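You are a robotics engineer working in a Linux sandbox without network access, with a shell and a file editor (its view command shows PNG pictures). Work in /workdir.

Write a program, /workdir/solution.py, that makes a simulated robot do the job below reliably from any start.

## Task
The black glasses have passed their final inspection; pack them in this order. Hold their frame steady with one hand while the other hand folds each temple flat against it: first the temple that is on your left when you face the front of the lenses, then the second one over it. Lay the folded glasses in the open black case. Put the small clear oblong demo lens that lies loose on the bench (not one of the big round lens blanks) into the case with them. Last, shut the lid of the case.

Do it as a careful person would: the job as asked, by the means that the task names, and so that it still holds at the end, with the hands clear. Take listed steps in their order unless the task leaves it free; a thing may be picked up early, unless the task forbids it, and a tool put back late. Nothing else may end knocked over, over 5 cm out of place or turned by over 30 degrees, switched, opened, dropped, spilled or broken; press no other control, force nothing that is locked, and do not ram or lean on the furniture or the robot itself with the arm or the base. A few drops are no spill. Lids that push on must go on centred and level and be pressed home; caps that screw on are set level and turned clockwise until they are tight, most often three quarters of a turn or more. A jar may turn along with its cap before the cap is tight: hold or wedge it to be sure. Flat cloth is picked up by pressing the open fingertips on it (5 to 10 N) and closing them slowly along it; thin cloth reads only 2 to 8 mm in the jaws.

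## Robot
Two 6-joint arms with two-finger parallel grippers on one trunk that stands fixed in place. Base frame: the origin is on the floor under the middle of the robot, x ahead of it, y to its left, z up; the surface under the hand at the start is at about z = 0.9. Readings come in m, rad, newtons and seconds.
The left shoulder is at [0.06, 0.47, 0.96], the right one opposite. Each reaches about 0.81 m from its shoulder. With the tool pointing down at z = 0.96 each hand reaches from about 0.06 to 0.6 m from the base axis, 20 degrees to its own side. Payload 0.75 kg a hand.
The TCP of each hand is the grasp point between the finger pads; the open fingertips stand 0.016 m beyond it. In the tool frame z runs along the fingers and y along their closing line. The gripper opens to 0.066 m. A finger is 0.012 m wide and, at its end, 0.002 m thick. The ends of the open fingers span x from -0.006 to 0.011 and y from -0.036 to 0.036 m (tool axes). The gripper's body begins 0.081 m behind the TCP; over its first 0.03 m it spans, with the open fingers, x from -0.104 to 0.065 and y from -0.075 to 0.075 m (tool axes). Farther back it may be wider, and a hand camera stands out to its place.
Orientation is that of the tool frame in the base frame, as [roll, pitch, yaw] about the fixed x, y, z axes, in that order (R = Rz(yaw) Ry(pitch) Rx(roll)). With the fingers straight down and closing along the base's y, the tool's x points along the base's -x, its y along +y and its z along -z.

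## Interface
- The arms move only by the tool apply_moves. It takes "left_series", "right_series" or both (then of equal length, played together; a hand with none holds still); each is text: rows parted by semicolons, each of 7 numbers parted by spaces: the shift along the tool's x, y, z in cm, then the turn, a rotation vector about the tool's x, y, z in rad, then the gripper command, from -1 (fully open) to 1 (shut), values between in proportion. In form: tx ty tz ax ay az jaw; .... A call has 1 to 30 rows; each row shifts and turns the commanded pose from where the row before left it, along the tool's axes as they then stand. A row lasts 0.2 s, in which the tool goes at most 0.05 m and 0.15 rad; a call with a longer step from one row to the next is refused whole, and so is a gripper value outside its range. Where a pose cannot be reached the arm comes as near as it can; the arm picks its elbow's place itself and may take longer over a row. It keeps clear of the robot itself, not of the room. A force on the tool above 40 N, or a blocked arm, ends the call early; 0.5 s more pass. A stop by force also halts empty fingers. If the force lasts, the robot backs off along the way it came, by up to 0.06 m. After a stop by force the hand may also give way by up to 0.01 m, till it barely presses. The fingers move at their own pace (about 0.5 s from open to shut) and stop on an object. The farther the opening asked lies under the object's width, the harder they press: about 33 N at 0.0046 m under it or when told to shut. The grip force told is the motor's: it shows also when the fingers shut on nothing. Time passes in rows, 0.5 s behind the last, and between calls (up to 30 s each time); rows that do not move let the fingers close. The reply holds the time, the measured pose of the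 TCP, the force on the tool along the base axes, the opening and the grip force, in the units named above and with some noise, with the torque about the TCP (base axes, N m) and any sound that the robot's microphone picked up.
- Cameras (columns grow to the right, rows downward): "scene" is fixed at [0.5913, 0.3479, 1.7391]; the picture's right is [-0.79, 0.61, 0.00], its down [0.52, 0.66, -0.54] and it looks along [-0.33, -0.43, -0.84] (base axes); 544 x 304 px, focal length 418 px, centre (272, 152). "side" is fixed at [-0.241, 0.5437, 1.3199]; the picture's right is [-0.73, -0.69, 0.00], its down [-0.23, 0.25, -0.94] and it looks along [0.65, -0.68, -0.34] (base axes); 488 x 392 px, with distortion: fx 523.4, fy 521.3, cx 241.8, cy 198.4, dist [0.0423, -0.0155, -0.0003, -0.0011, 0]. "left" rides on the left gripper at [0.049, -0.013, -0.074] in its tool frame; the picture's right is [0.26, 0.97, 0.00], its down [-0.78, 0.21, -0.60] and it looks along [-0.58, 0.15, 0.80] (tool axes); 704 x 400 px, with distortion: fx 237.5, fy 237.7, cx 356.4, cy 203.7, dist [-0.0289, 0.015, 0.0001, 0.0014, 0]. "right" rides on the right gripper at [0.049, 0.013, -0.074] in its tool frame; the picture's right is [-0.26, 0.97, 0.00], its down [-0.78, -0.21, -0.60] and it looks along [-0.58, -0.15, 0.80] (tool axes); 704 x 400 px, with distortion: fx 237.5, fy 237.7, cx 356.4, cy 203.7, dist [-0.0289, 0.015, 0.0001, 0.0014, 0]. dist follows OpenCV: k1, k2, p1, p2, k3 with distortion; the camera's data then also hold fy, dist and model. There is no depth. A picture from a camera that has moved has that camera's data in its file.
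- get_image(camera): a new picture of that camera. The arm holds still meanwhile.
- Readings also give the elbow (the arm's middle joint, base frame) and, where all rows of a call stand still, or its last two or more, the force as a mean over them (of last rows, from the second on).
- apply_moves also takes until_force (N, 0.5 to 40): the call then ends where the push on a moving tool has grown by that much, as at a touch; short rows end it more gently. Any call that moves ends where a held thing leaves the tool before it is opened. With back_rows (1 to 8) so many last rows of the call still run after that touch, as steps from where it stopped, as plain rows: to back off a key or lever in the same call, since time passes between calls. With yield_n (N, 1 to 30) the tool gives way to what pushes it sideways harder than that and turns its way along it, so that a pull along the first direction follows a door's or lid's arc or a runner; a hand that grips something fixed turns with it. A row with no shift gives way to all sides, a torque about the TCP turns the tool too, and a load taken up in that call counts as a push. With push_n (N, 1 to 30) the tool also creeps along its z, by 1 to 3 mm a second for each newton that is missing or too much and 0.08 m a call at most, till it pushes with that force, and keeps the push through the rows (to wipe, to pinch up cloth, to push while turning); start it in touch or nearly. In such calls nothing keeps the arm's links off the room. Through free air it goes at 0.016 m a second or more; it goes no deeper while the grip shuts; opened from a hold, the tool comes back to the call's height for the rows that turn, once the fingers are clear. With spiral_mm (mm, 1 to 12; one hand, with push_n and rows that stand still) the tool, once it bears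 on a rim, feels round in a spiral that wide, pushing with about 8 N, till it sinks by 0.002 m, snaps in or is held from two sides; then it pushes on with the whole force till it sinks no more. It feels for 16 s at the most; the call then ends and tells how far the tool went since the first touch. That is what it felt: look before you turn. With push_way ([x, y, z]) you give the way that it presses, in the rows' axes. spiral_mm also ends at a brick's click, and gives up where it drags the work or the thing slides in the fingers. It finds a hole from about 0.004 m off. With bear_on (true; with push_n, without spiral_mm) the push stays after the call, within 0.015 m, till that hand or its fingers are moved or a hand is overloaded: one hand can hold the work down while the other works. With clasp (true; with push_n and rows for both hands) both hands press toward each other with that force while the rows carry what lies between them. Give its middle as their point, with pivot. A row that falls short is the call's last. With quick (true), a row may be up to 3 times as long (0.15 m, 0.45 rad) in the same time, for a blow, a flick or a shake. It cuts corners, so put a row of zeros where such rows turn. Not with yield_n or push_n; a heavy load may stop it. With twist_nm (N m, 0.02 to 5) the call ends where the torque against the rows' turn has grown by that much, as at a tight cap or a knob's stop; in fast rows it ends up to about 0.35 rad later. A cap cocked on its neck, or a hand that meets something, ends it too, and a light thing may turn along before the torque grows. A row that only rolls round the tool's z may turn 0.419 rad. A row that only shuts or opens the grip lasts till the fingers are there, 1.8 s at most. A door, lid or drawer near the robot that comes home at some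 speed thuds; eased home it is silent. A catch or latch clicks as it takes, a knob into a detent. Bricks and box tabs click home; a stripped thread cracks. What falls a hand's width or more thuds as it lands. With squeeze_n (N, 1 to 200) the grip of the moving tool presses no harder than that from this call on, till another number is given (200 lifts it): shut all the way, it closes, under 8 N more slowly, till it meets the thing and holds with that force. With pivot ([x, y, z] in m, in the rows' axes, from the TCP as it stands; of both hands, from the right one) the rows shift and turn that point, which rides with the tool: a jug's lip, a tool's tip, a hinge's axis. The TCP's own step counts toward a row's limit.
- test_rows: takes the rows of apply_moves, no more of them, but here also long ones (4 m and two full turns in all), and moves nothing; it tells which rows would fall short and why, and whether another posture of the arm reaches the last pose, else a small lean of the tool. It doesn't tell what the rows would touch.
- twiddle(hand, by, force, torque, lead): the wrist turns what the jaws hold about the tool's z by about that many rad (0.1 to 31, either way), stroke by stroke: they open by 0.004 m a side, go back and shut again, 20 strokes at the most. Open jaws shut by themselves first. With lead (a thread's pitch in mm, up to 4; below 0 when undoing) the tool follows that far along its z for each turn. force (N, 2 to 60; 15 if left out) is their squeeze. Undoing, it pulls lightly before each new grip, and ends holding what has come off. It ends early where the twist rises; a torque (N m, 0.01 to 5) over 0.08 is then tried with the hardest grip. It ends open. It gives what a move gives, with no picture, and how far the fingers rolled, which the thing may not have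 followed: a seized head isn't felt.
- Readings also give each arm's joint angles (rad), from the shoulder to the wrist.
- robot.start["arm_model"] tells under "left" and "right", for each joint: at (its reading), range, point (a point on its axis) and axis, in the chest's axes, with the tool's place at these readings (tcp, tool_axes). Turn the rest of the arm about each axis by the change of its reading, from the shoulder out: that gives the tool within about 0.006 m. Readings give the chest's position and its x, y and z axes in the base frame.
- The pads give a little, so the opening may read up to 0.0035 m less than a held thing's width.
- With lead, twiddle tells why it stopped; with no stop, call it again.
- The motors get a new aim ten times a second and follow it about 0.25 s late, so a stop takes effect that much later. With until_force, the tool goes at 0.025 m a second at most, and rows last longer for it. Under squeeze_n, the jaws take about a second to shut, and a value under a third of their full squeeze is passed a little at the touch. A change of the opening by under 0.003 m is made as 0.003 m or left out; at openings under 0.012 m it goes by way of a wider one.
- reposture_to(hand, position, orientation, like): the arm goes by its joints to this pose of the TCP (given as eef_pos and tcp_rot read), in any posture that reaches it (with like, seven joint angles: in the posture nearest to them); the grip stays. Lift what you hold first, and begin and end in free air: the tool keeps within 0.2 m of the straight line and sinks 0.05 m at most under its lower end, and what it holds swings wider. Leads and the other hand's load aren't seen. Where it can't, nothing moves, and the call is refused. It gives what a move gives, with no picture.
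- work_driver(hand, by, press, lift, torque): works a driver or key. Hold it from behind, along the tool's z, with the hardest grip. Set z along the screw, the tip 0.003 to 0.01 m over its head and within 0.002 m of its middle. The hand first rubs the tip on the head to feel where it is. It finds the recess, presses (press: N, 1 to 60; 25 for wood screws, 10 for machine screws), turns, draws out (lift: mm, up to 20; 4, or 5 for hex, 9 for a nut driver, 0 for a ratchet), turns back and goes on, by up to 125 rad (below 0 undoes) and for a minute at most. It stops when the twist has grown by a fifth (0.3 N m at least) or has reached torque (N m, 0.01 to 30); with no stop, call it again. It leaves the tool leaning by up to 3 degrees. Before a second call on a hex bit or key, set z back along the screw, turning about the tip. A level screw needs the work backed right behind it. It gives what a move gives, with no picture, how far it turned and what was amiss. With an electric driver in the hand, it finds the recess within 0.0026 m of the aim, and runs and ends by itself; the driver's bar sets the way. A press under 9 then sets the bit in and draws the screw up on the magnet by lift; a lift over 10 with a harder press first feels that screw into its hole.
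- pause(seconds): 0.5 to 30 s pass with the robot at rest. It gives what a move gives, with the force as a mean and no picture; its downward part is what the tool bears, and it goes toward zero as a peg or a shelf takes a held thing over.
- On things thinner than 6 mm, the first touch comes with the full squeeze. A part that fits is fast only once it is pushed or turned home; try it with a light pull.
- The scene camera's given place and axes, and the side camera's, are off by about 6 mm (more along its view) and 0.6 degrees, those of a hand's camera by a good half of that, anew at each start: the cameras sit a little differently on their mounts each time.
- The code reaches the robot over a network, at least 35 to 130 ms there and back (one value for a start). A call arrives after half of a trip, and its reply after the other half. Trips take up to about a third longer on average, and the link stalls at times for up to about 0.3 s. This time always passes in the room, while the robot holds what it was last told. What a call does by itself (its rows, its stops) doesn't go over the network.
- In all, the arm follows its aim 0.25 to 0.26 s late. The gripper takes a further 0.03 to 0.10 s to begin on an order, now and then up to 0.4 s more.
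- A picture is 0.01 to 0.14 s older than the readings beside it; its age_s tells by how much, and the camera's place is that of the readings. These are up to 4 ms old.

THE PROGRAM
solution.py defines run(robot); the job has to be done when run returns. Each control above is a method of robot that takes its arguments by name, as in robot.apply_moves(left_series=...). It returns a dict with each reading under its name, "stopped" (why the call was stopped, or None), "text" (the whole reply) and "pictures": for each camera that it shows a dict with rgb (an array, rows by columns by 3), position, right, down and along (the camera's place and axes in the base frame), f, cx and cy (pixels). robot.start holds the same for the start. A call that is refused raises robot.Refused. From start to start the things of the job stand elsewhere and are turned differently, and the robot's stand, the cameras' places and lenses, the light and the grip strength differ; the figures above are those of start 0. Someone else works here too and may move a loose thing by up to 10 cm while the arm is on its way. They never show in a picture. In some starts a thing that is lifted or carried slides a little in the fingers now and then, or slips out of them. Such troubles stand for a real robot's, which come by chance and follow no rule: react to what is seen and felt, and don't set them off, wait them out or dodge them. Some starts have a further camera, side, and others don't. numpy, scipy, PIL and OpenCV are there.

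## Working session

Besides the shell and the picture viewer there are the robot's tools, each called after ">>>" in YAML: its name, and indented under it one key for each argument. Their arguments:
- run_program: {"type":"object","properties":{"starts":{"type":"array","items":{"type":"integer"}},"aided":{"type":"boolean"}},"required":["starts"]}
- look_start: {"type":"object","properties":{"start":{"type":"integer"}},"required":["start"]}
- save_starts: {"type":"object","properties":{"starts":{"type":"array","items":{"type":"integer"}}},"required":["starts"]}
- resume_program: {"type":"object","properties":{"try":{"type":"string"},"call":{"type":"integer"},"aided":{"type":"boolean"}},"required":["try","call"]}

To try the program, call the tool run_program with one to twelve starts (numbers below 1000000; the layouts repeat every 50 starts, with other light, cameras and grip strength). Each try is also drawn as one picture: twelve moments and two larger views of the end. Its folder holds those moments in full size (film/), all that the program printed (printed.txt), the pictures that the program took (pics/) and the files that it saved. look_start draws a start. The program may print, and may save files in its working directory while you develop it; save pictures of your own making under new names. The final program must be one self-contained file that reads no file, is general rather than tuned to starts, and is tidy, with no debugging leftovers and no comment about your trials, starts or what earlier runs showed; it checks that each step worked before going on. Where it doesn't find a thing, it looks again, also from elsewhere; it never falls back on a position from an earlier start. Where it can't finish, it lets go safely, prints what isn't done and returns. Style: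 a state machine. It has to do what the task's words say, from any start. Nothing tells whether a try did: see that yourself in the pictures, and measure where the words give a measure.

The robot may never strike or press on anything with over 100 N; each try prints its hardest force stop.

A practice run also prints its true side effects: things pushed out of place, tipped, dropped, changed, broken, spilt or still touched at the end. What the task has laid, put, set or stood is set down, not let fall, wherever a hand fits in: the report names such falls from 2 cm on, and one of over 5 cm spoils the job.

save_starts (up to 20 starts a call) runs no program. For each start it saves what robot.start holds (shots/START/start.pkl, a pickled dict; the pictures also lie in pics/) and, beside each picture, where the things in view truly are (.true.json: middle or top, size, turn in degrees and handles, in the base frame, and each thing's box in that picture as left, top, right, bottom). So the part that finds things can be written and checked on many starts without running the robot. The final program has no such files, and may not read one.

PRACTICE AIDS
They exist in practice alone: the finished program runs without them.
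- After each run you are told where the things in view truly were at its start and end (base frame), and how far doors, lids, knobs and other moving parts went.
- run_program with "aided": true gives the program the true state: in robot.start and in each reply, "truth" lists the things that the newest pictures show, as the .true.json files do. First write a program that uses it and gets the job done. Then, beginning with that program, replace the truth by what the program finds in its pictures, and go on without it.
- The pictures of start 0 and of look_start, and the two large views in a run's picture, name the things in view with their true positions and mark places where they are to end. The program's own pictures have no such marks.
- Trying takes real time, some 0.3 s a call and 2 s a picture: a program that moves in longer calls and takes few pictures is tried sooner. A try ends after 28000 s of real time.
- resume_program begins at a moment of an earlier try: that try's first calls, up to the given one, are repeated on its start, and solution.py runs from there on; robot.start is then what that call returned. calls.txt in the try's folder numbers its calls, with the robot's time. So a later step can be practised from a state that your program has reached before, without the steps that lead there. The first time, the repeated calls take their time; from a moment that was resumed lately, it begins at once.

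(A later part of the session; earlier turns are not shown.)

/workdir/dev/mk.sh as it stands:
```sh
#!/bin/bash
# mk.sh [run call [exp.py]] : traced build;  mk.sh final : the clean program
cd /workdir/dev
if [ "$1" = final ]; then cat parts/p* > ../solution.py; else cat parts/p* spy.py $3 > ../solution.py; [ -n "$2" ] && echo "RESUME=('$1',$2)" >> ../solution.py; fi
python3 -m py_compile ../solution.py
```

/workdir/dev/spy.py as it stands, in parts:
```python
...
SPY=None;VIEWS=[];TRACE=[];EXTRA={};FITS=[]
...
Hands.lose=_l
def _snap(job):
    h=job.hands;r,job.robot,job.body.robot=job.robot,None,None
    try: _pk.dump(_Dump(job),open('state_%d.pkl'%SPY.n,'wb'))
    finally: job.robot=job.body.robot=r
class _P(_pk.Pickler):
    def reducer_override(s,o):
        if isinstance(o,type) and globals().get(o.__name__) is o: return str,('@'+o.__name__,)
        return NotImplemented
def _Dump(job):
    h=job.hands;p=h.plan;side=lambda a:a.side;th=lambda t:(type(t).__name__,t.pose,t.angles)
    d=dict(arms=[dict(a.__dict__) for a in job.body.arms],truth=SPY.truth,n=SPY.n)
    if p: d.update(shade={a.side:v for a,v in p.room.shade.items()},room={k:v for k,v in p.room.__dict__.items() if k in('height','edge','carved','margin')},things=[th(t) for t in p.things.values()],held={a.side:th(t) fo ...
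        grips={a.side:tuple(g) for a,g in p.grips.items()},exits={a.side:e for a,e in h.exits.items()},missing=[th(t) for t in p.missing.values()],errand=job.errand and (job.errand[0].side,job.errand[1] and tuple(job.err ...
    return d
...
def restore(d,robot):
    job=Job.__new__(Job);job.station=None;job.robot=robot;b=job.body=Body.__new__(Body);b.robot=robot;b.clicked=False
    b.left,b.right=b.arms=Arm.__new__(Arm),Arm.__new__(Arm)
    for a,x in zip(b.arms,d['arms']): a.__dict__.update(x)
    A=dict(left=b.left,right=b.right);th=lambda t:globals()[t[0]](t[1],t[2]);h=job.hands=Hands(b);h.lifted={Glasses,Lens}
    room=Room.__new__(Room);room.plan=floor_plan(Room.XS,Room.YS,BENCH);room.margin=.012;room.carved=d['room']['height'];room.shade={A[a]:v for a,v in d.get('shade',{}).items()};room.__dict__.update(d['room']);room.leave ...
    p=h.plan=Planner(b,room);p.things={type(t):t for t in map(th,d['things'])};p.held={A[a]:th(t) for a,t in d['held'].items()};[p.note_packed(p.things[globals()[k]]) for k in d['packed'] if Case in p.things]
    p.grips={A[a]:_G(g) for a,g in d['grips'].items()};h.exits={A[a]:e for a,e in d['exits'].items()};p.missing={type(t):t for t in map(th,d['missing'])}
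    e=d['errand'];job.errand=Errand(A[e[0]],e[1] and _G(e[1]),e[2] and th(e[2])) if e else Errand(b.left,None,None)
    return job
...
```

```bash
cd /workdir/dev && python3 - <<'E'
s=open('spy.py').read()
a=s.index("def _snap(job):");b=s.index("class _P(")
s=s[:a]+"def _snap(job): _pk.dump(_Dump(job),open('state_%d.pkl'%SPY.n,'wb'))\n"+s[b:]
s=s.replace("job.station=None;job.robot=robot;","job.station=None;job.troubles=(Setback,robot.Refused,ValueError);")
open('spy.py','w').write(s)
E
./mk.sh && echo ok
```

```text
ok
```

>>> run_program:
  starts: [153,154,155,156,157,158,159,160,161,162,163,164]
  aided: true

```text
start 153: the program ran to its end; ended at 288 s after 170 calls; force stops 0; side effects: none; picture: runs/040_start153/film.png
truly, at the start (base frame, m): glasses middle [0.335, -0.118, 0.918], turned -91.0 degrees; left temple middle [0.407, -0.049, 0.907], turned to 0.0 degrees (shut 0.0, open 89.0); right temple middle [0.405, -0.189, 0.907], turned to 0.0 degrees (shut 0.0, open 89.0); black glasses case top [0.357, 0.168, 0.903], turned 47.0 degrees; demo lens middle [0.354, -0.31, 0.902], turned -144.0 degrees; glasses case middle [0.356, 0.169, 0.915], turned 47.0 degrees; black case lid middle [0.3, 0.221, 0.946], turned to 138.0 degrees (shut 0.0, open 138.0); spray button middle [0.57, 0.014, 0.982], slid to -0.0 (shut 0.0, open 0.005); lens spray middle [0.57, 0.014, 0.938], turned -90.0 degrees; lens envelope middle [0.547, -0.17, 0.9], turned -92.0 degrees; lens envelope middle [0.548, -0.078, 0.9], turned -92.0 degrees; lid middle [0.656, -0.05, 1.037], turned -82.0 degrees
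truly, at the end (base frame, m): glasses middle [0.366, 0.168, 0.921], turned 47.0 degrees; left temple middle [0.357, 0.174, 0.91], turned to 88.9 degrees (shut 0.0, open 89.0); right temple middle [0.357, 0.18, 0.91], turned to 84.9 degrees (shut 0.0, open 89.0); black glasses case top [0.357, 0.171, 0.903], turned 47.0 degrees; demo lens middle [0.343, 0.184, 0.911], turned -131.0 degrees; glasses case middle [0.356, 0.172, 0.915], turned 47.0 degrees; black case lid middle [0.356, 0.172, 0.944], turned to 0.2 degrees (shut 0.0, open 138.0); paper towel middle [0.467, 0.54, 0.902], its own corners [[0.383, 0.653, 0.904], [0.374, 0.435, 0.901], [0.551, 0.427, 0.9], [0.56, 0.646, 0.9]], 100% lying open; order card middle [0.541, -0.567, 1.148], turned -89.0 degrees; lens cloth middle [0.362, -0.675, 0.901], its own corners [[0.35, -0.601, 0.903], [0.298, -0.715, 0.902], [0.373, -0.747, 0.903], [0.422, -0.634, 0.9]], 97% lying open; lens envelope middle [0.547, -0.17, 0.9], turned -92.0 degrees; used lens block middle [0.434, -0.705, 0.904], turned -90.0 degrees
truly, parts that move: left temple turns from 0 (shut) to 89 (open) degrees: 0 at the start, 0 to 89 on the way, 88.9 at the end; right temple turns from 0 (shut) to 89 (open) degrees: 0 at the start, 0 to 85.2 on the way, 84.9 at the end; black case lid turns from 0 (shut) to 138 (open) degrees: 138 at the start, 0.2 to 138 on the way, 0.2 at the end; spray button slides from 0 (shut) to 5 (open) mm: -0 at the start, -0 to -0 on the way, -0 at the end; pliers handle turns from 0 (shut) to 30 (open) degrees: 0 at the start, 0 to 0 on the way, 0 at the end; edger window slides from 0 (shut) to 200 (open) mm: -0 at the start, -0 to -0 on the way, -0 at the end
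The glasses and the lens are packed, and the case is shut.

start 154: the program ran to its end; ended at 328 s after 177 calls; force stops 0; side effects: none; picture: runs/040_start154/film.png
truly, at the start (base frame, m): glasses middle [0.364, -0.103, 0.918], turned -48.0 degrees; left temple middle [0.37, -0.003, 0.907], turned to 0.0 degrees (shut 0.0, open 89.0); right temple middle [0.464, -0.108, 0.907], turned to 0.0 degrees (shut 0.0, open 89.0); black glasses case top [0.39, 0.138, 0.903], turned -89.0 degrees; demo lens middle [0.427, -0.267, 0.902], turned -18.0 degrees; glasses case middle [0.392, 0.138, 0.915], turned -89.0 degrees; black case lid middle [0.467, 0.139, 0.946], turned to 138.0 degrees (shut 0.0, open 138.0); spray button middle [0.62, 0.064, 0.982], slid to -0.0 (shut 0.0, open 0.005); lens envelope middle [0.597, -0.12, 0.9], turned -91.0 degrees; lens spray middle [0.62, 0.064, 0.938], turned -90.0 degrees; lens envelope middle [0.598, -0.028, 0.9], turned -92.0 degrees
truly, at the end (base frame, m): glasses middle [0.399, 0.135, 0.921], turned 85.0 degrees; left temple middle [0.389, 0.134, 0.91], turned to 89.0 degrees (shut 0.0, open 89.0); right temple middle [0.385, 0.139, 0.91], turned to 85.2 degrees (shut 0.0, open 89.0); black glasses case top [0.384, 0.136, 0.903], turned -90.0 degrees; demo lens middle [0.371, 0.135, 0.91], turned 90.0 degrees; glasses case middle [0.385, 0.136, 0.915], turned -90.0 degrees; black case lid middle [0.385, 0.136, 0.944], turned to 0.2 degrees (shut 0.0, open 138.0); lens cloth middle [0.412, -0.625, 0.901], its own corners [[0.4, -0.551, 0.903], [0.348, -0.665, 0.902], [0.423, -0.697, 0.903], [0.473, -0.584, 0.9]], 97% lying open; order card middle [0.591, -0.517, 1.148], turned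 -89.0 degrees; paper towel middle [0.517, 0.591, 0.902], its own corners [[0.433, 0.703, 0.904], [0.424, 0.485, 0.901], [0.6, 0.477, 0.9], [0.61, 0.696, 0.9]], 100% lying open
truly, parts that move: left temple turns from 0 (shut) to 89 (open) degrees: 0 at the start, 0 to 89 on the way, 89 at the end; right temple turns from 0 (shut) to 89 (open) degrees: 0 at the start, 0 to 85.2 on the way, 85.2 at the end; black case lid turns from 0 (shut) to 138 (open) degrees: 138 at the start, 0.2 to 138 on the way, 0.2 at the end; spray button slides from 0 (shut) to 5 (open) mm: -0 at the start, -0 to -0 on the way, -0 at the end; pliers handle turns from 0 (shut) to 30 (open) degrees: 0 at the start, 0 to 0 on the way, 0 at the end
The glasses and the lens are packed, and the case is shut.

start 155: the program ran to its end; ended at 353 s after 197 calls; force stops 0; side effects: none; picture: runs/040_start155/film.png
truly, at the start (base frame, m): glasses middle [0.31, -0.116, 0.918], turned -70.0 degrees; left temple middle [0.353, -0.026, 0.907], turned to 0.0 degrees (shut 0.0, open 89.0); right temple middle [0.401, -0.158, 0.907], turned to 0.0 degrees (shut 0.0, open 89.0); black glasses case top [0.408, 0.18, 0.903], turned -152.0 degrees; demo lens middle [0.355, -0.231, 0.902], turned 30.0 degrees; glasses case middle [0.409, 0.179, 0.915], turned -152.0 degrees; black case lid middle [0.445, 0.112, 0.946], turned to 138.0 degrees (shut 0.0, open 138.0); spray button middle [0.57, 0.014, 0.982], slid to -0.0 (shut 0.0, open 0.005); lens envelope middle [0.547, -0.17, 0.9], turned -91.0 degrees; lens spray middle [0.57, 0.014, 0.938], turned -90.0 degrees; lens envelope middle [0.548, -0.078, 0.9], turned -92.0 degrees; lid middle [0.656, -0.05, 1.037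], turned -82.0 degrees
truly, at the end (base frame, m): glasses middle [0.412, 0.178, 0.921], turned 30.0 degrees; left temple middle [0.405, 0.186, 0.91], turned to 88.9 degrees (shut 0.0, open 89.0); right temple middle [0.407, 0.192, 0.91], turned to 85.0 degrees (shut 0.0, open 89.0); black glasses case top [0.402, 0.189, 0.903], turned -151.0 degrees; demo lens middle [0.396, 0.201, 0.91], turned -149.0 degrees; glasses case middle [0.403, 0.188, 0.915], turned -151.0 degrees; black case lid middle [0.403, 0.189, 0.944], turned to 0.2 degrees (shut 0.0, open 138.0); paper towel middle [0.467, 0.541, 0.902], its own corners [[0.383, 0.653, 0.904], [0.374, 0.435, 0.901], [0.55, 0.427, 0.9], [0.56, 0.646, 0.9]], 100% lying open; order card middle [0.541, -0.567, 1.148], turned -89.0 degrees; lens cloth middle [0.362, -0.675, 0.901], its own corners [[0.35, -0.601, 0.903], [0.298, -0.715, 0.902], [0.373, -0.747, 0.903], [0.423, -0.634, 0.9]], 97% lying open; lens envelope middle [0.547, -0.17, 0.9], turned -91.0 degrees; edger window middle [0.621, 0.547, 1.207], slid to -0.0 (shut 0.0, open 0.2); backing strip middle [0.634, -0.296, 0.9], turned -94.0 degrees; pliers handle middle [0.639, -0.295, 0.905], turned to 0.0 degrees (shut 0.0, open 30.0)
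truly, parts that move: left temple turns from 0 (shut) to 89 (open) degrees: 0 at the start, 0 to 89 on the way, 88.9 at the end; right temple turns from 0 (shut) to 89 (open) degrees: 0 at the start, 0 to 85.2 on the way, 85 at the end; black case lid turns from 0 (shut) to 138 (open) degrees: 138 at the start, 0.2 to 138 on the way, 0.2 at the end; spray button slides from 0 (shut) to 5 (open) mm: -0 at the start, -0 to -0 on the way, -0 at the end; pliers handle turns from 0 (shut) to 30 (open) degrees: 0 at the start, 0 to 0 on the way, 0 at the end; edger window slides from 0 (shut) to 200 (open) mm: -0 at the start, -0 to -0 on the way, -0 at the end
FOLD_FIRST: the glasses have slid in the fingers
FOLD_FIRST: the glasses have turned in the fingers
The glasses and the lens are packed, and the case is shut.

start 156: the program ran to its end; ended at 354 s after 200 calls; force stops 0; side effects: none; picture: runs/040_start156/film.png
truly, at the start (base frame, m): glasses middle [0.352, -0.039, 0.918], turned -81.0 degrees; left temple middle [0.412, 0.041, 0.907], turned to 0.0 degrees (shut 0.0, open 89.0); right temple middle [0.433, -0.098, 0.907], turned to 0.0 degrees (shut 0.0, open 89.0); black glasses case top [0.36, 0.207, 0.903], turned 129.0 degrees; demo lens middle [0.427, -0.152, 0.902], turned -2.0 degrees; glasses case middle [0.359, 0.206, 0.915], turned 129.0 degrees; black case lid middle [0.3, 0.159, 0.946], turned to 138.0 degrees (shut 0.0, open 138.0); lens cloth middle [0.412, -0.525, 0.901], its own corners [[0.4, -0.451, 0.903], [0.348, -0.565, 0.902], [0.423, -0.597, 0.903], [0.473, -0.484, 0.9]], 97% lying open; order card middle [0.591, -0.417, 1.148], turned -89.0 degrees; used lens block middle [0.484, -0.555, 0.904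], turned -90.0 degrees; spray button middle [0.62, 0.164, 0.982], slid to -0.0 (shut 0.0, open 0.005); lens spray middle [0.62, 0.164, 0.938], turned -90.0 degrees; lens envelope middle [0.598, 0.072, 0.9], turned -92.0 degrees
truly, at the end (base frame, m): glasses middle [0.371, 0.213, 0.921], turned 127.0 degrees; left temple middle [0.364, 0.205, 0.91], turned to 89.0 degrees (shut 0.0, open 89.0); right temple middle [0.358, 0.206, 0.91], turned to 85.2 degrees (shut 0.0, open 89.0); black glasses case top [0.363, 0.209, 0.903], turned 128.0 degrees; demo lens middle [0.349, 0.197, 0.911], turned 128.0 degrees; glasses case middle [0.362, 0.208, 0.915], turned 128.0 degrees; black case lid middle [0.362, 0.209, 0.944], turned to 0.2 degrees (shut 0.0, open 138.0); lens cloth middle [0.412, -0.525, 0.901], its own corners [[0.4, -0.451, 0.903], [0.348, -0.565, 0.902], [0.423, -0.597, 0.903], [0.473, -0.484, 0.9]], 97% lying open; order card middle [0.591, -0.417, 1.148], turned -89.0 degrees; used lens block middle [0.484, -0.555, 0.904], turned -90.0 degrees; spray button middle [0.62, 0.164, 0.982], slid to -0.0 (shut 0.0, open 0.005)
truly, parts that move: left temple turns from 0 (shut) to 89 (open) degrees: 0 at the start, 0 to 89 on the way, 89 at the end; right temple turns from 0 (shut) to 89 (open) degrees: 0 at the start, 0 to 85.2 on the way, 85.2 at the end; black case lid turns from 0 (shut) to 138 (open) degrees: 138 at the start, 0.2 to 138 on the way, 0.2 at the end; spray button slides from 0 (shut) to 5 (open) mm: -0 at the start, -0 to -0 on the way, -0 at the end; pliers handle turns from 0 (shut) to 30 (open) degrees: 0 at the start, 0 to 0 on the way, 0 at the end
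TAKE_LENS: lost track of the demo lens: seen elsewhere
The glasses and the lens are packed, and the case is shut.

start 157: the program ran to its end; ended at 322 s after 184 calls; force stops 0; side effects: none; picture: runs/040_start157/film.png
truly, at the start (base frame, m): glasses middle [0.32, -0.087, 0.918], turned -46.0 degrees; left temple middle [0.322, 0.013, 0.907], turned to 0.0 degrees (shut 0.0, open 89.0); right temple middle [0.42, -0.088, 0.907], turned to 0.0 degrees (shut 0.0, open 89.0); black glasses case top [0.442, 0.153, 0.903], turned -171.0 degrees; demo lens middle [0.366, -0.296, 0.902], turned -163.0 degrees; glasses case middle [0.442, 0.151, 0.915], turned -171.0 degrees; black case lid middle [0.454, 0.077, 0.946], turned to 138.0 degrees (shut 0.0, open 138.0); spray button middle [0.57, 0.014, 0.982], slid to -0.0 (shut 0.0, open 0.005); lens envelope middle [0.548, -0.078, 0.9], turned -92.0 degrees; lens spray middle [0.57, 0.014, 0.938], turned -90.0 degrees; lens envelope middle [0.547, -0.17, 0.9], turned -92.0 degrees; lid middle [0.656, -0.05, 1.037], turned -82.0 degrees; rinse bottle middle [0.656, -0.05, 0.97], turned -82.0 degrees; precision screwdriver middle [0.609, -0.028, 0.904], turned -29.0 degrees
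truly, at the end (base frame, m): glasses middle [0.442, 0.141, 0.921], turned 8.0 degrees; left temple middle [0.438, 0.152, 0.91], turned to 89.0 degrees (shut 0.0, open 89.0); right temple middle [0.442, 0.157, 0.91], turned to 85.1 degrees (shut 0.0, open 89.0); black glasses case top [0.44, 0.154, 0.903], turned -172.0 degrees; demo lens middle [0.437, 0.167, 0.911], turned 9.0 degrees; glasses case middle [0.44, 0.153, 0.915], turned -172.0 degrees; black case lid middle [0.44, 0.153, 0.944], turned to 0.2 degrees (shut 0.0, open 138.0); paper towel middle [0.467, 0.54, 0.902], its own corners [[0.383, 0.653, 0.904], [0.374, 0.435, 0.901], [0.551, 0.427, 0.9], [0.56, 0.646, 0.9]], 100% lying open; order card middle [0.541, -0.567, 1.148], turned -89.0 degrees; lens cloth middle [0.362, -0.675, 0.901], its own corners [[0.35, -0.601, 0.903], [0.298, -0.715, 0.902], [0.373, -0.747, 0.903], [0.422, -0.634, 0.9]], 97% lying open; lens envelope middle [0.547, -0.17, 0.9], turned -92.0 degrees; edger window middle [0.621, 0.547, 1.207], slid to -0.0 (shut 0.0, open 0.2)
truly, parts that move: left temple turns from 0 (shut) to 89 (open) degrees: 0 at the start, 0 to 89 on the way, 89 at the end; right temple turns from 0 (shut) to 89 (open) degrees: 0 at the start, 0 to 85.2 on the way, 85.1 at the end; black case lid turns from 0 (shut) to 138 (open) degrees: 138 at the start, 0.2 to 138 on the way, 0.2 at the end; spray button slides from 0 (shut) to 5 (open) mm: -0 at the start, -0 to -0 on the way, -0 at the end; pliers handle turns from 0 (shut) to 30 (open) degrees: 0 at the start, 0 to 0 on the way, 0 at the end; edger window slides from 0 (shut) to 200 (open) mm: -0 at the start, -0 to -0 on the way, -0 at the end
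The glasses and the lens are packed, and the case is shut.

start 158: the program ran to its end; ended at 353 s after 200 calls; force stops 0; side effects: none; picture: runs/040_start158/film.png
truly, at the start (base frame, m): glasses middle [0.331, -0.002, 0.918], turned -102.0 degrees; left temple middle [0.415, 0.051, 0.907], turned to 0.0 degrees (shut 0.0, open 89.0); right temple middle [0.386, -0.086, 0.907], turned to 0.0 degrees (shut 0.0, open 89.0); black glasses case top [0.389, 0.248, 0.903], turned 169.0 degrees; demo lens middle [0.383, -0.188, 0.902], turned -50.0 degrees; glasses case middle [0.389, 0.246, 0.915], turned 169.0 degrees; black case lid middle [0.374, 0.172, 0.946], turned to 138.0 degrees (shut 0.0, open 138.0); spray button middle [0.57, 0.114, 0.982], slid to -0.0 (shut 0.0, open 0.005); lens envelope middle [0.547, -0.07, 0.9], turned -92.0 degrees; lens spray middle [0.57, 0.114, 0.938], turned -90.0 degrees; lens envelope middle [0.548, 0.022, 0.9], turned -92.0 degrees; lid middle [0.656, 0.05, 1.037], turned -82.0 degrees; precision screwdriver middle [0.609, 0.072, 0.904], turned -29.0 degrees
truly, at the end (base frame, m): glasses middle [0.392, 0.259, 0.921], turned 168.0 degrees; left temple middle [0.392, 0.248, 0.91], turned to 89.0 degrees (shut 0.0, open 89.0); right temple middle [0.387, 0.245, 0.91], turned to 85.2 degrees (shut 0.0, open 89.0); black glasses case top [0.389, 0.251, 0.903], turned 169.0 degrees; demo lens middle [0.387, 0.233, 0.911], turned 169.0 degrees; glasses case middle [0.389, 0.249, 0.915], turned 169.0 degrees; black case lid middle [0.389, 0.25, 0.944], turned to 0.2 degrees (shut 0.0, open 138.0); lens cloth middle [0.362, -0.575, 0.901], its own corners [[0.35, -0.501, 0.903], [0.298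, -0.615, 0.902], [0.373, -0.647, 0.903], [0.422, -0.534, 0.9]], 97% lying open; order card middle [0.541, -0.467, 1.148], turned -89.0 degrees; paper towel middle [0.467, 0.64, 0.902], its own corners [[0.383, 0.753, 0.904], [0.374, 0.535, 0.901], [0.551, 0.527, 0.9], [0.56, 0.746, 0.9]], 100% lying open; spray button middle [0.57, 0.114, 0.982], slid to -0.0 (shut 0.0, open 0.005); lens spray middle [0.57, 0.114, 0.938], turned -90.0 degrees
truly, parts that move: left temple turns from 0 (shut) to 89 (open) degrees: 0 at the start, 0 to 89 on the way, 89 at the end; right temple turns from 0 (shut) to 89 (open) degrees: 0 at the start, 0 to 85.2 on the way, 85.2 at the end; black case lid turns from 0 (shut) to 138 (open) degrees: 138 at the start, 0.2 to 138 on the way, 0.2 at the end; spray button slides from 0 (shut) to 5 (open) mm: -0 at the start, -0 to -0 on the way, -0 at the end; pliers handle turns from 0 (shut) to 30 (open) degrees: 0 at the start, 0 to 0 on the way, 0 at the end; edger window slides from 0 (shut) to 200 (open) mm: -0 at the start, -0 to -0 on the way, -0 at the end
FOLD_FIRST: the glasses have slid in the fingers
The glasses and the lens are packed, and the case is shut.

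start 159: the program ran to its end; ended at 369 s after 208 calls; force stops 0; side effects: none; picture: runs/040_start159/film.png
truly, at the start (base frame, m): glasses middle [0.321, -0.02, 0.918], turned -77.0 degrees; left temple middle [0.375, 0.064, 0.907], turned to 0.0 degrees (shut 0.0, open 89.0); right temple middle [0.406, -0.073, 0.907], turned to 0.0 degrees (shut 0.0, open 89.0); black glasses case top [0.431, 0.261, 0.903], turned 68.0 degrees; demo lens middle [0.428, -0.222, 0.902], turned -41.0 degrees; glasses case middle [0.43, 0.262, 0.915], turned 68.0 degrees; black case lid middle [0.359, 0.29, 0.946], turned to 138.0 degrees (shut 0.0, open 138.0); lens cloth middle [0.412, -0.525, 0.901], its own corners [[0.4, -0.451, 0.903], [0.348, -0.565, 0.902], [0.423, -0.597, 0.903], [0.473, -0.484, 0.9]], 97% lying open; order card middle [0.591, -0.417, 1.148], turned -89.0 degrees; used lens block middle [0.484, -0.555, 0.904], turned -90.0 degrees; spray button middle [0.62, 0.164, 0.982], slid to -0.0 (shut 0.0, open 0.005); lens spray middle [0.62, 0.164, 0.938], turned -90.0 degrees; lens envelope middle [0.598, 0.072, 0.9], turned -92.0 degrees; lid middle [0.706, 0.1, 1.037], turned -82.0 degrees; lens envelope middle [0.597, -0.02, 0.9], turned -91.0 degrees; precision screwdriver middle [0.659, 0.122, 0.904], turned -29.0 degrees
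truly, at the end (base frame, m): glasses middle [0.437, 0.259, 0.921], turned 66.0 degrees; left temple middle [0.427, 0.262, 0.91], turned to 89.0 degrees (shut 0.0, open 89.0); right temple middle [0.425, 0.267, 0.91], turned to 85.2 degrees (shut 0.0, open 89.0); black glasses case top [0.428, 0.26, 0.903], turned 67.0 degrees; demo lens middle [0.41, 0.266, 0.911], turned 67.0 degrees; glasses case middle [0.426, 0.26, 0.915], turned 67.0 degrees; black case lid middle [0.427, 0.26, 0.944], turned to 0.2 degrees (shut 0.0, open 138.0); lens cloth middle [0.412, -0.525, 0.901], its own corners [[0.4, -0.451, 0.903], [0.348, -0.565, 0.902], [0.423, -0.597, 0.903], [0.473, -0.484, 0.9]], 97% lying open; order card middle [0.591, -0.417, 1.148], turned -89.0 degrees; used lens block middle [0.484, -0.555, 0.904], turned -90.0 degrees; spray button middle [0.62, 0.164, 0.982], slid to -0.0 (shut 0.0, open 0.005)
truly, parts that move: left temple turns from 0 (shut) to 89 (open) degrees: 0 at the start, 0 to 89 on the way, 89 at the end; right temple turns from 0 (shut) to 89 (open) degrees: 0 at the start, 0 to 85.2 on the way, 85.2 at the end; black case lid turns from 0 (shut) to 138 (open) degrees: 138 at the start, 0.2 to 138 on the way, 0.2 at the end; spray button slides from 0 (shut) to 5 (open) mm: -0 at the start, -0 to -0 on the way, -0 at the end; pliers handle turns from 0 (shut) to 30 (open) degrees: 0 at the start, 0 to 0 on the way, 0 at the end
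TAKE_LENS: lost track of the demo lens: seen elsewhere
SET_DOWN: the right hand is held up
The glasses and the lens are packed, and the case is shut.

start 160: the program ran to its end; ended at 357 s after 189 calls; force stops 2, the hardest at 40 N; side effects: none; picture: runs/040_start160/film.png
truly, at the start (base frame, m): glasses middle [0.449, -0.147, 0.918], turned 101.0 degrees; left temple middle [0.393, -0.229, 0.907], turned to 0.0 degrees (shut 0.0, open 89.0); right temple middle [0.366, -0.092, 0.907], turned to 0.0 degrees (shut 0.0, open 89.0); black glasses case top [0.407, 0.067, 0.903], turned 127.0 degrees; demo lens middle [0.345, -0.274, 0.902], turned -104.0 degrees; glasses case middle [0.406, 0.066, 0.915], turned 127.0 degrees; black case lid middle [0.345, 0.021, 0.946], turned to 138.0 degrees (shut 0.0, open 138.0); paper towel middle [0.467, 0.541, 0.902], its own corners [[0.383, 0.653, 0.904], [0.374, 0.435, 0.901], [0.55, 0.427, 0.9], [0.56, 0.646, 0.9]], 100% lying open; edger window middle [0.621, 0.547, 1.207], slid to -0.0 (shut 0.0, open 0.2); lens envelope middle [0.547, -0.17, 0.9], turned -91.0 degrees; lens envelope middle [0.548, -0.078, 0.9], turned -92.0 degrees; spray button middle [0.57, 0.014, 0.982], slid to -0.0 (shut 0.0, open 0.005); lid middle [0.656, -0.05, 1.037], turned -82.0 degrees; lens spray middle [0.57, 0.014, 0.938], turned -90.0 degrees; rinse bottle middle [0.656, -0.05, 0.97], turned -82.0 degrees; precision screwdriver middle [0.609, -0.028, 0.904], turned -29.0 degrees
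truly, at the end (base frame, m): glasses middle [0.426, 0.08, 0.921], turned 127.0 degrees; left temple middle [0.418, 0.072, 0.91], turned to 88.9 degrees (shut 0.0, open 89.0); right temple middle [0.412, 0.073, 0.91], turned to 84.7 degrees (shut 0.0, open 89.0); black glasses case top [0.418, 0.076, 0.903], turned 128.0 degrees; demo lens middle [0.404, 0.064, 0.911], turned -51.0 degrees; glasses case middle [0.417, 0.075, 0.915], turned 128.0 degrees; black case lid middle [0.417, 0.075, 0.944], turned to 0.2 degrees (shut 0.0, open 138.0); paper towel middle [0.467, 0.541, 0.902], its own corners [[0.383, 0.653, 0.904], [0.374, 0.435, 0.901], [0.55, 0.427, 0.9], [0.56, 0.646, 0.9]], 100% lying open; order card middle [0.541, -0.567, 1.148], turned -89.0 degrees; lens cloth middle [0.362, -0.675, 0.901], its own corners [[0.35, -0.601, 0.903], [0.298, -0.715, 0.902], [0.373, -0.747, 0.903], [0.423, -0.634, 0.9]], 97% lying open; lens envelope middle [0.547, -0.17, 0.9], turned -91.0 degrees; edger window middle [0.621, 0.547, 1.207], slid to -0.0 (shut 0.0, open 0.2); backing strip middle [0.634, -0.296, 0.9], turned -94.0 degrees; pliers handle middle [0.639, -0.295, 0.905], turned to 0.0 degrees (shut 0.0, open 30.0)
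truly, parts that move: left temple turns from 0 (shut) to 89 (open) degrees: 0 at the start, 0 to 89 on the way, 88.9 at the end; right temple turns from 0 (shut) to 89 (open) degrees: 0 at the start, 0 to 84.7 on the way, 84.7 at the end; black case lid turns from 0 (shut) to 138 (open) degrees: 138 at the start, 0.2 to 138 on the way, 0.2 at the end; edger window slides from 0 (shut) to 200 (open) mm: -0 at the start, -0 to -0 on the way, -0 at the end; spray button slides from 0 (shut) to 5 (open) mm: -0 at the start, -0 to -0 on the way, -0 at the end; pliers handle turns from 0 (shut) to 30 (open) degrees: 0 at the start, 0 to 0 on the way, 0 at the end
STOW_LENS: a move was cut short: stopped in row 4 (right hand): the force on the tool passed its limit at 40 N (the readings are from after the stop); the commanded pose is now the measured one
RECOVER: a move was cut short: stopped in row 3 (right hand): the force on the tool passed its limit at 40 N (the readings are from after the stop); the commanded pose is now the measured one
The glasses and the lens are packed, and the case is shut.

start 161: the program ran to its end; ended at 347 s after 204 calls; force stops 0; side effects: none; picture: runs/040_start161/film.png
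truly, at the start (base frame, m): glasses middle [0.424, -0.037, 0.918], turned -95.0 degrees; left temple middle [0.501, 0.026, 0.907], turned to 0.0 degrees (shut 0.0, open 89.0); right temple middle [0.488, -0.113, 0.907], turned to 0.0 degrees (shut 0.0, open 89.0); black glasses case top [0.507, 0.305, 0.903], turned -8.0 degrees; demo lens middle [0.532, -0.277, 0.902], turned -110.0 degrees; glasses case middle [0.507, 0.307, 0.915], turned -8.0 degrees; black case lid middle [0.518, 0.382, 0.946], turned to 138.0 degrees (shut 0.0, open 138.0); lens cloth middle [0.462, -0.575, 0.901], its own corners [[0.45, -0.501, 0.903], [0.398, -0.615, 0.902], [0.473, -0.647, 0.903], [0.523, -0.534, 0.9]], 97% lying open; order card middle [0.641, -0.467, 1.148], turned -89.0 degrees; used lens block middle [0.534, -0.605, 0.904], turned -90.0 degrees
truly, at the end (base frame, m): glasses middle [0.511, 0.312, 0.921], turned 172.0 degrees; left temple middle [0.511, 0.302, 0.91], turned to 89.0 degrees (shut 0.0, open 89.0); right temple middle [0.507, 0.298, 0.91], turned to 85.2 degrees (shut 0.0, open 89.0); black glasses case top [0.509, 0.301, 0.903], turned -7.0 degrees; demo lens middle [0.506, 0.288, 0.911], turned -6.0 degrees; glasses case middle [0.509, 0.302, 0.915], turned -7.0 degrees; black case lid middle [0.509, 0.302, 0.944], turned to 0.2 degrees (shut 0.0, open 138.0); lens cloth middle [0.462, -0.575, 0.901], its own corners [[0.45, -0.501, 0.903], [0.398, -0.615, 0.902], [0.473, -0.647, 0.903], [0.523, -0.534, 0.9]], 97% lying open; order card middle [0.641, -0.467, 1.148], turned -89.0 degrees; used lens block middle [0.534, -0.605, 0.904], turned -90.0 degrees
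truly, parts that move: left temple turns from 0 (shut) to 89 (open) degrees: 0 at the start, 0 to 89 on the way, 89 at the end; right temple turns from 0 (shut) to 89 (open) degrees: 0 at the start, 0 to 85.2 on the way, 85.2 at the end; black case lid turns from 0 (shut) to 138 (open) degrees: 138 at the start, 0.2 to 138 on the way, 0.2 at the end; spray button slides from 0 (shut) to 5 (open) mm: -0 at the start, -0 to -0 on the way, -0 at the end; pliers handle turns from 0 (shut) to 30 (open) degrees: 0 at the start, 0 to 0 on the way, 0 at the end; edger window slides from 0 (shut) to 200 (open) mm: -0 at the start, -0 to -0 on the way, -0 at the end; edger start button slides from 0 (shut) to 2 (open) mm: -0 at the start, -0 to -0 on the way, -0 at the end
The glasses and the lens are packed, and the case is shut.

start 162: the program ran to its end; ended at 305 s after 175 calls; force stops 0; side effects: none; picture: runs/040_start162/film.png
truly, at the start (base frame, m): glasses middle [0.316, -0.021, 0.918], turned -98.0 degrees; left temple middle [0.397, 0.038, 0.907], turned to 0.0 degrees (shut 0.0, open 89.0); right temple middle [0.376, -0.101, 0.907], turned to 0.0 degrees (shut 0.0, open 89.0); black glasses case top [0.368, 0.175, 0.903], turned 147.0 degrees; demo lens middle [0.392, -0.151, 0.902], turned -174.0 degrees; glasses case middle [0.367, 0.174, 0.915], turned 147.0 degrees; black case lid middle [0.326, 0.11, 0.946], turned to 138.0 degrees (shut 0.0, open 138.0); order card middle [0.541, -0.517, 1.148], turned -89.0 degrees; lens cloth middle [0.362, -0.625, 0.901], its own corners [[0.35, -0.551, 0.903], [0.298, -0.665, 0.902], [0.373, -0.697, 0.903], [0.423, -0.584, 0.9]], 97% lying open; used lens block middle [0.434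, -0.655, 0.904], turned -90.0 degrees; spray button middle [0.57, 0.064, 0.982], slid to -0.0 (shut 0.0, open 0.005); lens spray middle [0.57, 0.064, 0.938], turned -90.0 degrees; lens envelope middle [0.548, -0.028, 0.9], turned -92.0 degrees; lid middle [0.656, 0.0, 1.037], turned -82.0 degrees
truly, at the end (base frame, m): glasses middle [0.377, 0.183, 0.921], turned 145.0 degrees; left temple middle [0.373, 0.173, 0.91], turned to 89.0 degrees (shut 0.0, open 89.0); right temple middle [0.367, 0.172, 0.91], turned to 85.2 degrees (shut 0.0, open 89.0); black glasses case top [0.37, 0.178, 0.903], turned 147.0 degrees; demo lens middle [0.361, 0.162, 0.911], turned 147.0 degrees; glasses case middle [0.369, 0.176, 0.915], turned 147.0 degrees; black case lid middle [0.369, 0.177, 0.944], turned to 0.2 degrees (shut 0.0, open 138.0); lens cloth middle [0.362, -0.625, 0.901], its own corners [[0.35, -0.551, 0.903], [0.298, -0.665, 0.902], [0.373, -0.697, 0.903], [0.423, -0.584, 0.9]], 97% lying open; order card middle [0.541, -0.517, 1.148], turned -89.0 degrees; paper towel middle [0.467, 0.591, 0.902], its own corners [[0.383, 0.703, 0.904], [0.374, 0.485, 0.901], [0.55, 0.477, 0.9], [0.56, 0.696, 0.9]], 100% lying open; used lens block middle [0.434, -0.655, 0.904], turned -90.0 degrees; lens envelope middle [0.547, -0.12, 0.9], turned -91.0 degrees
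truly, parts that move: left temple turns from 0 (shut) to 89 (open) degrees: 0 at the start, 0 to 89 on the way, 89 at the end; right temple turns from 0 (shut) to 89 (open) degrees: 0 at the start, 0 to 85.2 on the way, 85.2 at the end; black case lid turns from 0 (shut) to 138 (open) degrees: 138 at the start, 0.2 to 138 on the way, 0.2 at the end; spray button slides from 0 (shut) to 5 (open) mm: -0 at the start, -0 to -0 on the way, -0 at the end; pliers handle turns from 0 (shut) to 30 (open) degrees: 0 at the start, 0 to 0 on the way, 0 at the end
The glasses and the lens are packed, and the case is shut.

start 163: the program ran to its end; ended at 359 s after 193 calls; force stops 0; side effects: none; picture: runs/040_start163/film.png
truly, at the start (base frame, m): glasses middle [0.291, -0.03, 0.918], turned -105.0 degrees; left temple middle [0.378, 0.018, 0.907], turned to 0.0 degrees (shut 0.0, open 89.0); right temple middle [0.341, -0.116, 0.907], turned to 0.0 degrees (shut 0.0, open 89.0); black glasses case top [0.44, 0.222, 0.903], turned -137.0 degrees; demo lens middle [0.38, -0.287, 0.902], turned 13.0 degrees; glasses case middle [0.441, 0.221, 0.915], turned -137.0 degrees; black case lid middle [0.493, 0.166, 0.946], turned to 138.0 degrees (shut 0.0, open 138.0); order card middle [0.541, -0.467, 1.148], turned -89.0 degrees; lens cloth middle [0.362, -0.575, 0.901], its own corners [[0.35, -0.501, 0.903], [0.298, -0.615, 0.902], [0.373, -0.647, 0.903], [0.423, -0.534, 0.9]], 97% lying open; used lens block middle [0.434, -0.605, 0.904], turned -90.0 degrees; spray button middle [0.57, 0.114, 0.982], slid to -0.0 (shut 0.0, open 0.005); lens spray middle [0.57, 0.114, 0.938], turned -90.0 degrees; lens envelope middle [0.548, 0.022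, 0.9], turned -92.0 degrees; lid middle [0.656, 0.05, 1.037], turned -82.0 degrees; lens envelope middle [0.547, -0.07, 0.9], turned -91.0 degrees; precision screwdriver middle [0.609, 0.072, 0.904], turned -29.0 degrees
truly, at the end (base frame, m): glasses middle [0.431, 0.231, 0.921], turned -137.0 degrees; left temple middle [0.44, 0.224, 0.91], turned to 89.0 degrees (shut 0.0, open 89.0); right temple middle [0.439, 0.218, 0.91], turned to 85.2 degrees (shut 0.0, open 89.0); black glasses case top [0.438, 0.224, 0.903], turned -136.0 degrees; demo lens middle [0.451, 0.211, 0.91], turned 46.0 degrees; glasses case middle [0.439, 0.223, 0.915], turned -136.0 degrees; black case lid middle [0.439, 0.223, 0.944], turned to 0.2 degrees (shut 0.0, open 138.0); lens cloth middle [0.362, -0.575, 0.901], its own corners [[0.35, -0.501, 0.903], [0.298, -0.615, 0.902], [0.373, -0.647, 0.903], [0.423, -0.534, 0.9]], 97% lying open; order card middle [0.541, -0.467, 1.148], turned -89.0 degrees; used lens block middle [0.434, -0.605, 0.904], turned -90.0 degrees; spray button middle [0.57, 0.114, 0.982], slid to -0.0 (shut 0.0, open 0.005); lens spray middle [0.57, 0.114, 0.938], turned -90.0 degrees
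truly, parts that move: left temple turns from 0 (shut) to 89 (open) degrees: 0 at the start, 0 to 89 on the way, 89 at the end; right temple turns from 0 (shut) to 89 (open) degrees: 0 at the start, 0 to 85.2 on the way, 85.2 at the end; black case lid turns from 0 (shut) to 138 (open) degrees: 138 at the start, 0.2 to 138 on the way, 0.2 at the end; spray button slides from 0 (shut) to 5 (open) mm: -0 at the start, -0 to -0 on the way, -0 at the end; pliers handle turns from 0 (shut) to 30 (open) degrees: 0 at the start, 0 to 0 on the way, 0 at the end
SET_DOWN: a move was cut short: stopped in row 12 (right hand): the held thing left the tool; the commanded pose is now the measured one
RECOVER: lost track of the demo lens: slipped out of the fingers
The glasses and the lens are packed, and the case is shut.

start 164: the program ran to its end; ended at 435 s after 233 calls; force stops 0; side effects: none; picture: runs/040_start164/film.png
truly, at the start (base frame, m): glasses middle [0.295, -0.096, 0.918], turned -94.0 degrees; left temple middle [0.37, -0.031, 0.907], turned to 0.0 degrees (shut 0.0, open 89.0); right temple middle [0.361, -0.17, 0.907], turned to 0.0 degrees (shut 0.0, open 89.0); black glasses case top [0.376, 0.2, 0.903], turned 63.0 degrees; demo lens middle [0.398, -0.357, 0.902], turned 54.0 degrees; glasses case middle [0.375, 0.201, 0.915], turned 63.0 degrees; black case lid middle [0.307, 0.235, 0.946], turned to 138.0 degrees (shut 0.0, open 138.0); spray button middle [0.57, 0.014, 0.982], slid to -0.0 (shut 0.0, open 0.005); lens envelope middle [0.547, -0.17, 0.9], turned -91.0 degrees; lens envelope middle [0.548, -0.078, 0.9], turned -92.0 degrees; lens spray middle [0.57, 0.014, 0.938], turned -90.0 degrees; lid middle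 [0.656, -0.05, 1.037], turned -82.0 degrees
truly, at the end (base frame, m): glasses middle [0.381, 0.192, 0.921], turned 61.0 degrees; left temple middle [0.371, 0.195, 0.91], turned to 89.0 degrees (shut 0.0, open 89.0); right temple middle [0.369, 0.201, 0.91], turned to 85.1 degrees (shut 0.0, open 89.0); black glasses case top [0.374, 0.201, 0.903], turned 63.0 degrees; demo lens middle [0.358, 0.209, 0.91], turned -117.0 degrees; glasses case middle [0.373, 0.201, 0.915], turned 63.0 degrees; black case lid middle [0.373, 0.201, 0.944], turned to 0.2 degrees (shut 0.0, open 138.0); paper towel middle [0.467, 0.541, 0.902], its own corners [[0.383, 0.653, 0.904], [0.374, 0.435, 0.901], [0.55, 0.427, 0.9], [0.56, 0.646, 0.9]], 100% lying open; order card middle [0.541, -0.567, 1.148], turned -89.0 degrees; lens cloth middle [0.362, -0.675, 0.901], its own corners [[0.35, -0.601, 0.903], [0.298, -0.715, 0.902], [0.373, -0.747, 0.903], [0.423, -0.634, 0.9]], 97% lying open; lens envelope middle [0.547, -0.17, 0.9], turned -91.0 degrees; backing strip middle [0.634, -0.296, 0.9], turned -94.0 degrees; edger window middle [0.621, 0.547, 1.207], slid to -0.0 (shut 0.0, open 0.2); pliers handle middle [0.639, -0.295, 0.905], turned to 0.0 degrees (shut 0.0, open 30.0)
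truly, parts that move: left temple turns from 0 (shut) to 89 (open) degrees: 0 at the start, 0 to 89 on the way, 89 at the end; right temple turns from 0 (shut) to 89 (open) degrees: 0 at the start, 0 to 85.2 on the way, 85.1 at the end; black case lid turns from 0 (shut) to 138 (open) degrees: 138 at the start, 0.2 to 138 on the way, 0.2 at the end; spray button slides from 0 (shut) to 5 (open) mm: -0 at the start, -0 to -0 on the way, -0 at the end; pliers handle turns from 0 (shut) to 30 (open) degrees: 0 at the start, 0 to 0 on the way, 0 at the end; edger window slides from 0 (shut) to 200 (open) mm: -0 at the start, -0 to -0 on the way, -0 at the end
TAKE_LENS: lost track of the demo lens: seen elsewhere
The glasses and the lens are packed, and the case is shut.
```

```bash
cd /workdir/dev && grep -n "" ../runs/040_start160/trace.txt | sed -n '/TAKE_LENS/,/CHECK_CASE/p' | cut -c1-230 | head -50; echo; grep -n "" ../runs/040_start159/trace.txt | sed -n '/TAKE_LENS/,/STOW_LENS/p' | cut -c1-230 | head -50; cat t_calls.py
```

```text
44: 106  218 TAKE_LENS cpu 48 | sses [415  71 921] y126.0 t0 l 88.9 r 84.7 lens [ 345 -274  902] y-104.0 t0 case [406  66 915] y127.0 t0 b 138.0
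45: 106  218   errand right lean 10 
46: 109  229   track Lens [ 345.5 -272.3  900.7] rot [  -0.1   -0.1 -104.7] ang [] sup 0.79/80 newest 0.79/80
47: 111  230   track Lens [ 345.4 -272.4  900.3] rot [  -0.1   -0.1 -104.6] ang [] sup 0.86/160 newest 0.87/80
48: 119  244   grasp right 0.0506
49: 121  245   load Lens [-5.2 -0.  13.8] rot [170.   0.  90.] ang [] sup 0.28/62 w 0.0506 err [-1.  2. -2.] tilt 1/0
50: 121  245 STOW_LENS cpu 48 | sses [415  71 921] y126.0 t0 l 88.9 r 84.7 lens [ 340 -274  938] y-105.0 t1 case [406  66 915] y127.0 t0 b 138.0
51: 123  249   load Lens [-5.2 -0.  13.8] rot [170.   0.  90.] ang [] sup 0.25/62 w 0.0506 err [ 0.  0. -3.] tilt 13/13
52: 123  249   track Case [406.5  67.4 912.7] rot [  0.6   0.  126.3] ang [140.1] sup 0.84/103 newest 0.84/103
53: 130  256   load Lens [-5.2 -0.  13.8] rot [170.   0.  90.] ang [] sup 0.21/62 w 0.0505 err [ 0.  1. -2.] tilt 14/14
54: 130  256   track Case [406.6  67.2 913.1] rot [  1.4  -0.1 126.4] ang [140.1] sup 0.86/188 newest 0.85/85
55: 132  259 STOPPED stopped in row 4 (right hand): the force on the tool passed its limit at 40 N (the readings are from after the stop); the commanded pose is now the measured one
56: 132  259 PRINT STOW_LENS: a move was cut short: stopped in row 4 (right hand): the force on the tool passed its limit at 40 N (the readings are from after the stop); the commanded pose is now the measured one
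57: 132  259 RECOVER cpu 48 | sses [415  71 921] y126.0 t0 l 88.9 r 84.7 lens [398  59 920] y-53.0 t8 case [406  66 915] y127.0 t0 b 138.0
58: 133  260 STOPPED stopped in row 3 (right hand): the force on the tool passed its limit at 40 N (the readings are from after the stop); the commanded pose is now the measured one
59: 133  260 PRINT RECOVER: a move was cut short: stopped in row 3 (right hand): the force on the tool passed its limit at 40 N (the readings are from after the stop); the commanded pose is now the measured one
60: 133  260 RECOVER cpu 48 | sses [415  71 921] y126.0 t0 l 88.9 r 84.7 lens [397  57 930] y-53.0 t10 case [406  66 915] y127.0 t0 b 138.0
61: 134  260   load Lens [-5.2 -0.  13.8] rot [170.   0.  90.] ang [] sup 0.28/62 w 0.0505 err [-0.  1. -2.] tilt 10/10
62: 134  260 STOW_LENS cpu 48 | sses [415  71 921] y126.0 t0 l 88.9 r 84.7 lens [397  57 930] y-53.0 t10 case [406  66 915] y127.0 t0 b 138.0
63: 136  262   load Lens [-5.2 -0.  13.8] rot [170.   0.  90.] ang [] sup 0.26/62 w 0.0505 err [ 0. -0. -3.] tilt 17/18
64: 136  262   track Case [406.7  67.2 912.7] rot [  1.7  -0.  126.3] ang [141.2] sup 0.89/94 newest 0.89/94
65: 142  267   load Lens [-5.2 -0.  13.8] rot [170.   0.  90.] ang [] sup 0.25/62 w 0.0505 err [ 0.  1. -3.] tilt 18/18
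66: 142  267   track Case [406.7  67.2 912.9] rot [  2.3  -0.2 126.3] ang [141.5] sup 0.91/179 newest 0.89/85
67: 147  275 CHECK_CASE cpu 49 | sses [415  71 921] y126.0 t0 l 88.9 r 84.7 lens [393  56 911] y-52.0 t21 case [406  66 915] y127.0 t0 b 138.0

35:  89  179 TAKE_LENS cpu 39 | sses [441 260 921] y67.0 t0 l 89.0 r 85.2 lens [ 428 -222  902] y-41.0 t0 case [430 262 915] y68.0 t0 b 138.0
36:  89  179   errand right lean 0 Lens [370.   -0.  902.5] rot [  0.   0. -40.] ang [] sup 0.00/0
37:  92  190   track Lens [ 431.8 -221.7  898.4] rot [  0.8  -0.2 -40.9] ang [] sup 0.86/80 newest 0.86/80
38:  94  191   lose Lens [ 434.  -156.   902.5] rot [  0.1   0.  137.6] ang [] sup 0.75/34 seen elsewhere
39:  94  191 PRINT TAKE_LENS: lost track of the demo lens: seen elsewhere
40:  94  191 RECOVER cpu 41 | sses [441 260 921] y67.0 t0 l 89.0 r 85.2 lens [ 430 -146  902] y-41.0 t0 case [430 262 915] y68.0 t0 b 138.0
41: 100  200   found Lens [ 433.5 -145.8  899.3] rot [ -0.    0.  138.5] ang [] sup 0.80/240
42: 100  200 TAKE_LENS cpu 41 | sses [441 260 921] y67.0 t0 l 89.0 r 85.2 lens [ 430 -146  902] y-41.0 t0 case [430 262 915] y68.0 t0 b 138.0
43: 100  200   errand right lean 0 Lens [370.   -0.  902.5] rot [  0.   0. 140.] ang [] sup 0.00/0
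44: 102  208   track Lens [ 433.  -145.4  898.5] rot [  0.   -0.1 138.6] ang [] sup 0.85/80 newest 0.85/80
45: 104  210   track Lens [ 433.  -145.4  898. ] rot [  0.2  -0.4 138.7] ang [] sup 0.87/160 newest 0.84/80
46: 112  224   grasp right 0.0312
47: 114  226   load Lens [ 3.   0.  14.1] rot [180.   0. 180.] ang [] sup 0.70/56 w 0.0312 err [ 3.  0. -3.] tilt 0/0
48: 114  226 SET_DOWN cpu 43 | sses [441 260 921] y67.0 t0 l 89.0 r 85.2 lens [ 429 -146  939] y-41.0 t0 case [430 262 915] y68.0 t0 b 138.0
49: 116  228   load Lens [ 3.   0.  14.1] rot [180.   0. 180.] ang [] sup 0.67/56 w 0.0312 err [ 4. -0. -1.] tilt 8/8
50: 123  235   load Lens [ 3.   0.  14.1] rot [180.   0. 180.] ang [] sup 0.74/56 w 0.0312 err [ 3.  0. -2.] tilt 4/4
51: 127  240   strain [2. 5. 3. 7.] off 9.1
52: 127  240 PRINT SET_DOWN: the right hand is held up
53: 127  240 RECOVER cpu 43 | sses [441 260 921] y67.0 t0 l 89.0 r 85.2 lens [366   1 904] y-40.0 t0 case [430 262 915] y68.0 t0 b 138.0
54: 129  241   load Lens [ 3.   0.  14.1] rot [180.   0. 180.] ang [] sup 0.72/56 w 0.0312 err [ 4. -0. -2.] tilt 4/4
55: 129  241 SET_DOWN cpu 43 | sses [441 260 921] y67.0 t0 l 89.0 r 85.2 lens [367   0 935] y-40.0 t4 case [430 262 915] y68.0 t0 b 138.0
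56: 131  243   load Lens [ 3.   0.  14.1] rot [180.   0. 180.] ang [] sup 0.70/56 w 0.0312 err [ 4.  0. -1.] tilt 8/8
57: 135  247   load Lens [ 3.   0.  14.1] rot [180.   0. 180.] ang [] sup 0.73/56 w 0.0312 err [ 3.  0. -2.] tilt 4/4
58: 141  254   strain [1. 6. 3. 3. 1. 7.] off 5.7
59: 145  258   track Lens [371.3   1.5 899.7] rot [ -0.   -0.2 139.3] ang [] sup 0.85/80 newest 0.85/80
60: 145  258 TAKE_LENS cpu 43 | sses [441 260 921] y67.0 t0 l 89.0 r 85.2 lens [368   1 902] y-40.0 t0 case [430 262 915] y68.0 t0 b 138.0
61: 145  258   errand left lean 0 
62: 148  269   track Lens [368.7   1.1 900.4] rot [  0.1  -0.2 140. ] ang [] sup 0.88/80 newest 0.88/80
63: 152  273   track Lens [368.8   1.1 900.8] rot [  0.1  -0.2 140.2] ang [] sup 0.91/160 newest 0.89/80
64: 158  282   grasp left 0.0510
65: 160  283   load Lens [ 3.  -0.  14.1] rot [-180.    0.  -90.] ang [] sup 0.62/60 w 0.0510 err [ 0. -1. -2.] tilt 4/3
66: 160  283 STOW_LENS cpu 43 | sses [441 260 921] y67.0 t0 l 89.0 r 85.2 lens [367   2 937] y-40.0 t4 case [430 262 915] y68.0 t0 b 138.0
from lib import *
run,side,a,z=sys.argv[1],sys.argv[2],int(sys.argv[3]),int(sys.argv[4])
L=pickle.load(open(f'/workdir/runs/{run}/log.pkl','rb'))
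st=sorted(glob.glob(f'/workdir/runs/{run}/state_*.pkl'),key=lambda f:int(f.split('_')[-1][:-4]))[-1];d=pickle.load(open(st,'rb'))
arm=Arm.__new__(Arm);arm.__dict__.update(d['arms'][side=='right'])
for n,name,k,r,T in L['log']:
    if a<=n<=z and name!='get_image':
        arm.take_readings(r);P=arm.pose;t=T.get(sys.argv[5] if sys.argv[5:] else 'demo lens',{})
        print(n,'rows',k.get(side+'_series','').count(';')+1,'tips',(carry(P,TIPS)*1e3).round(1),'z',P[:3,2].round(2),'y',P[:3,1].round(2),'F',r[side+'_force'],'w %.4f g %.0f'%(arm.width,r[side+'_grasp_force']),'elb %.2f'%arm.joints[2],(np.array(t['centre'])*1e3).round(),t['yaw'],t['tilt'])
```

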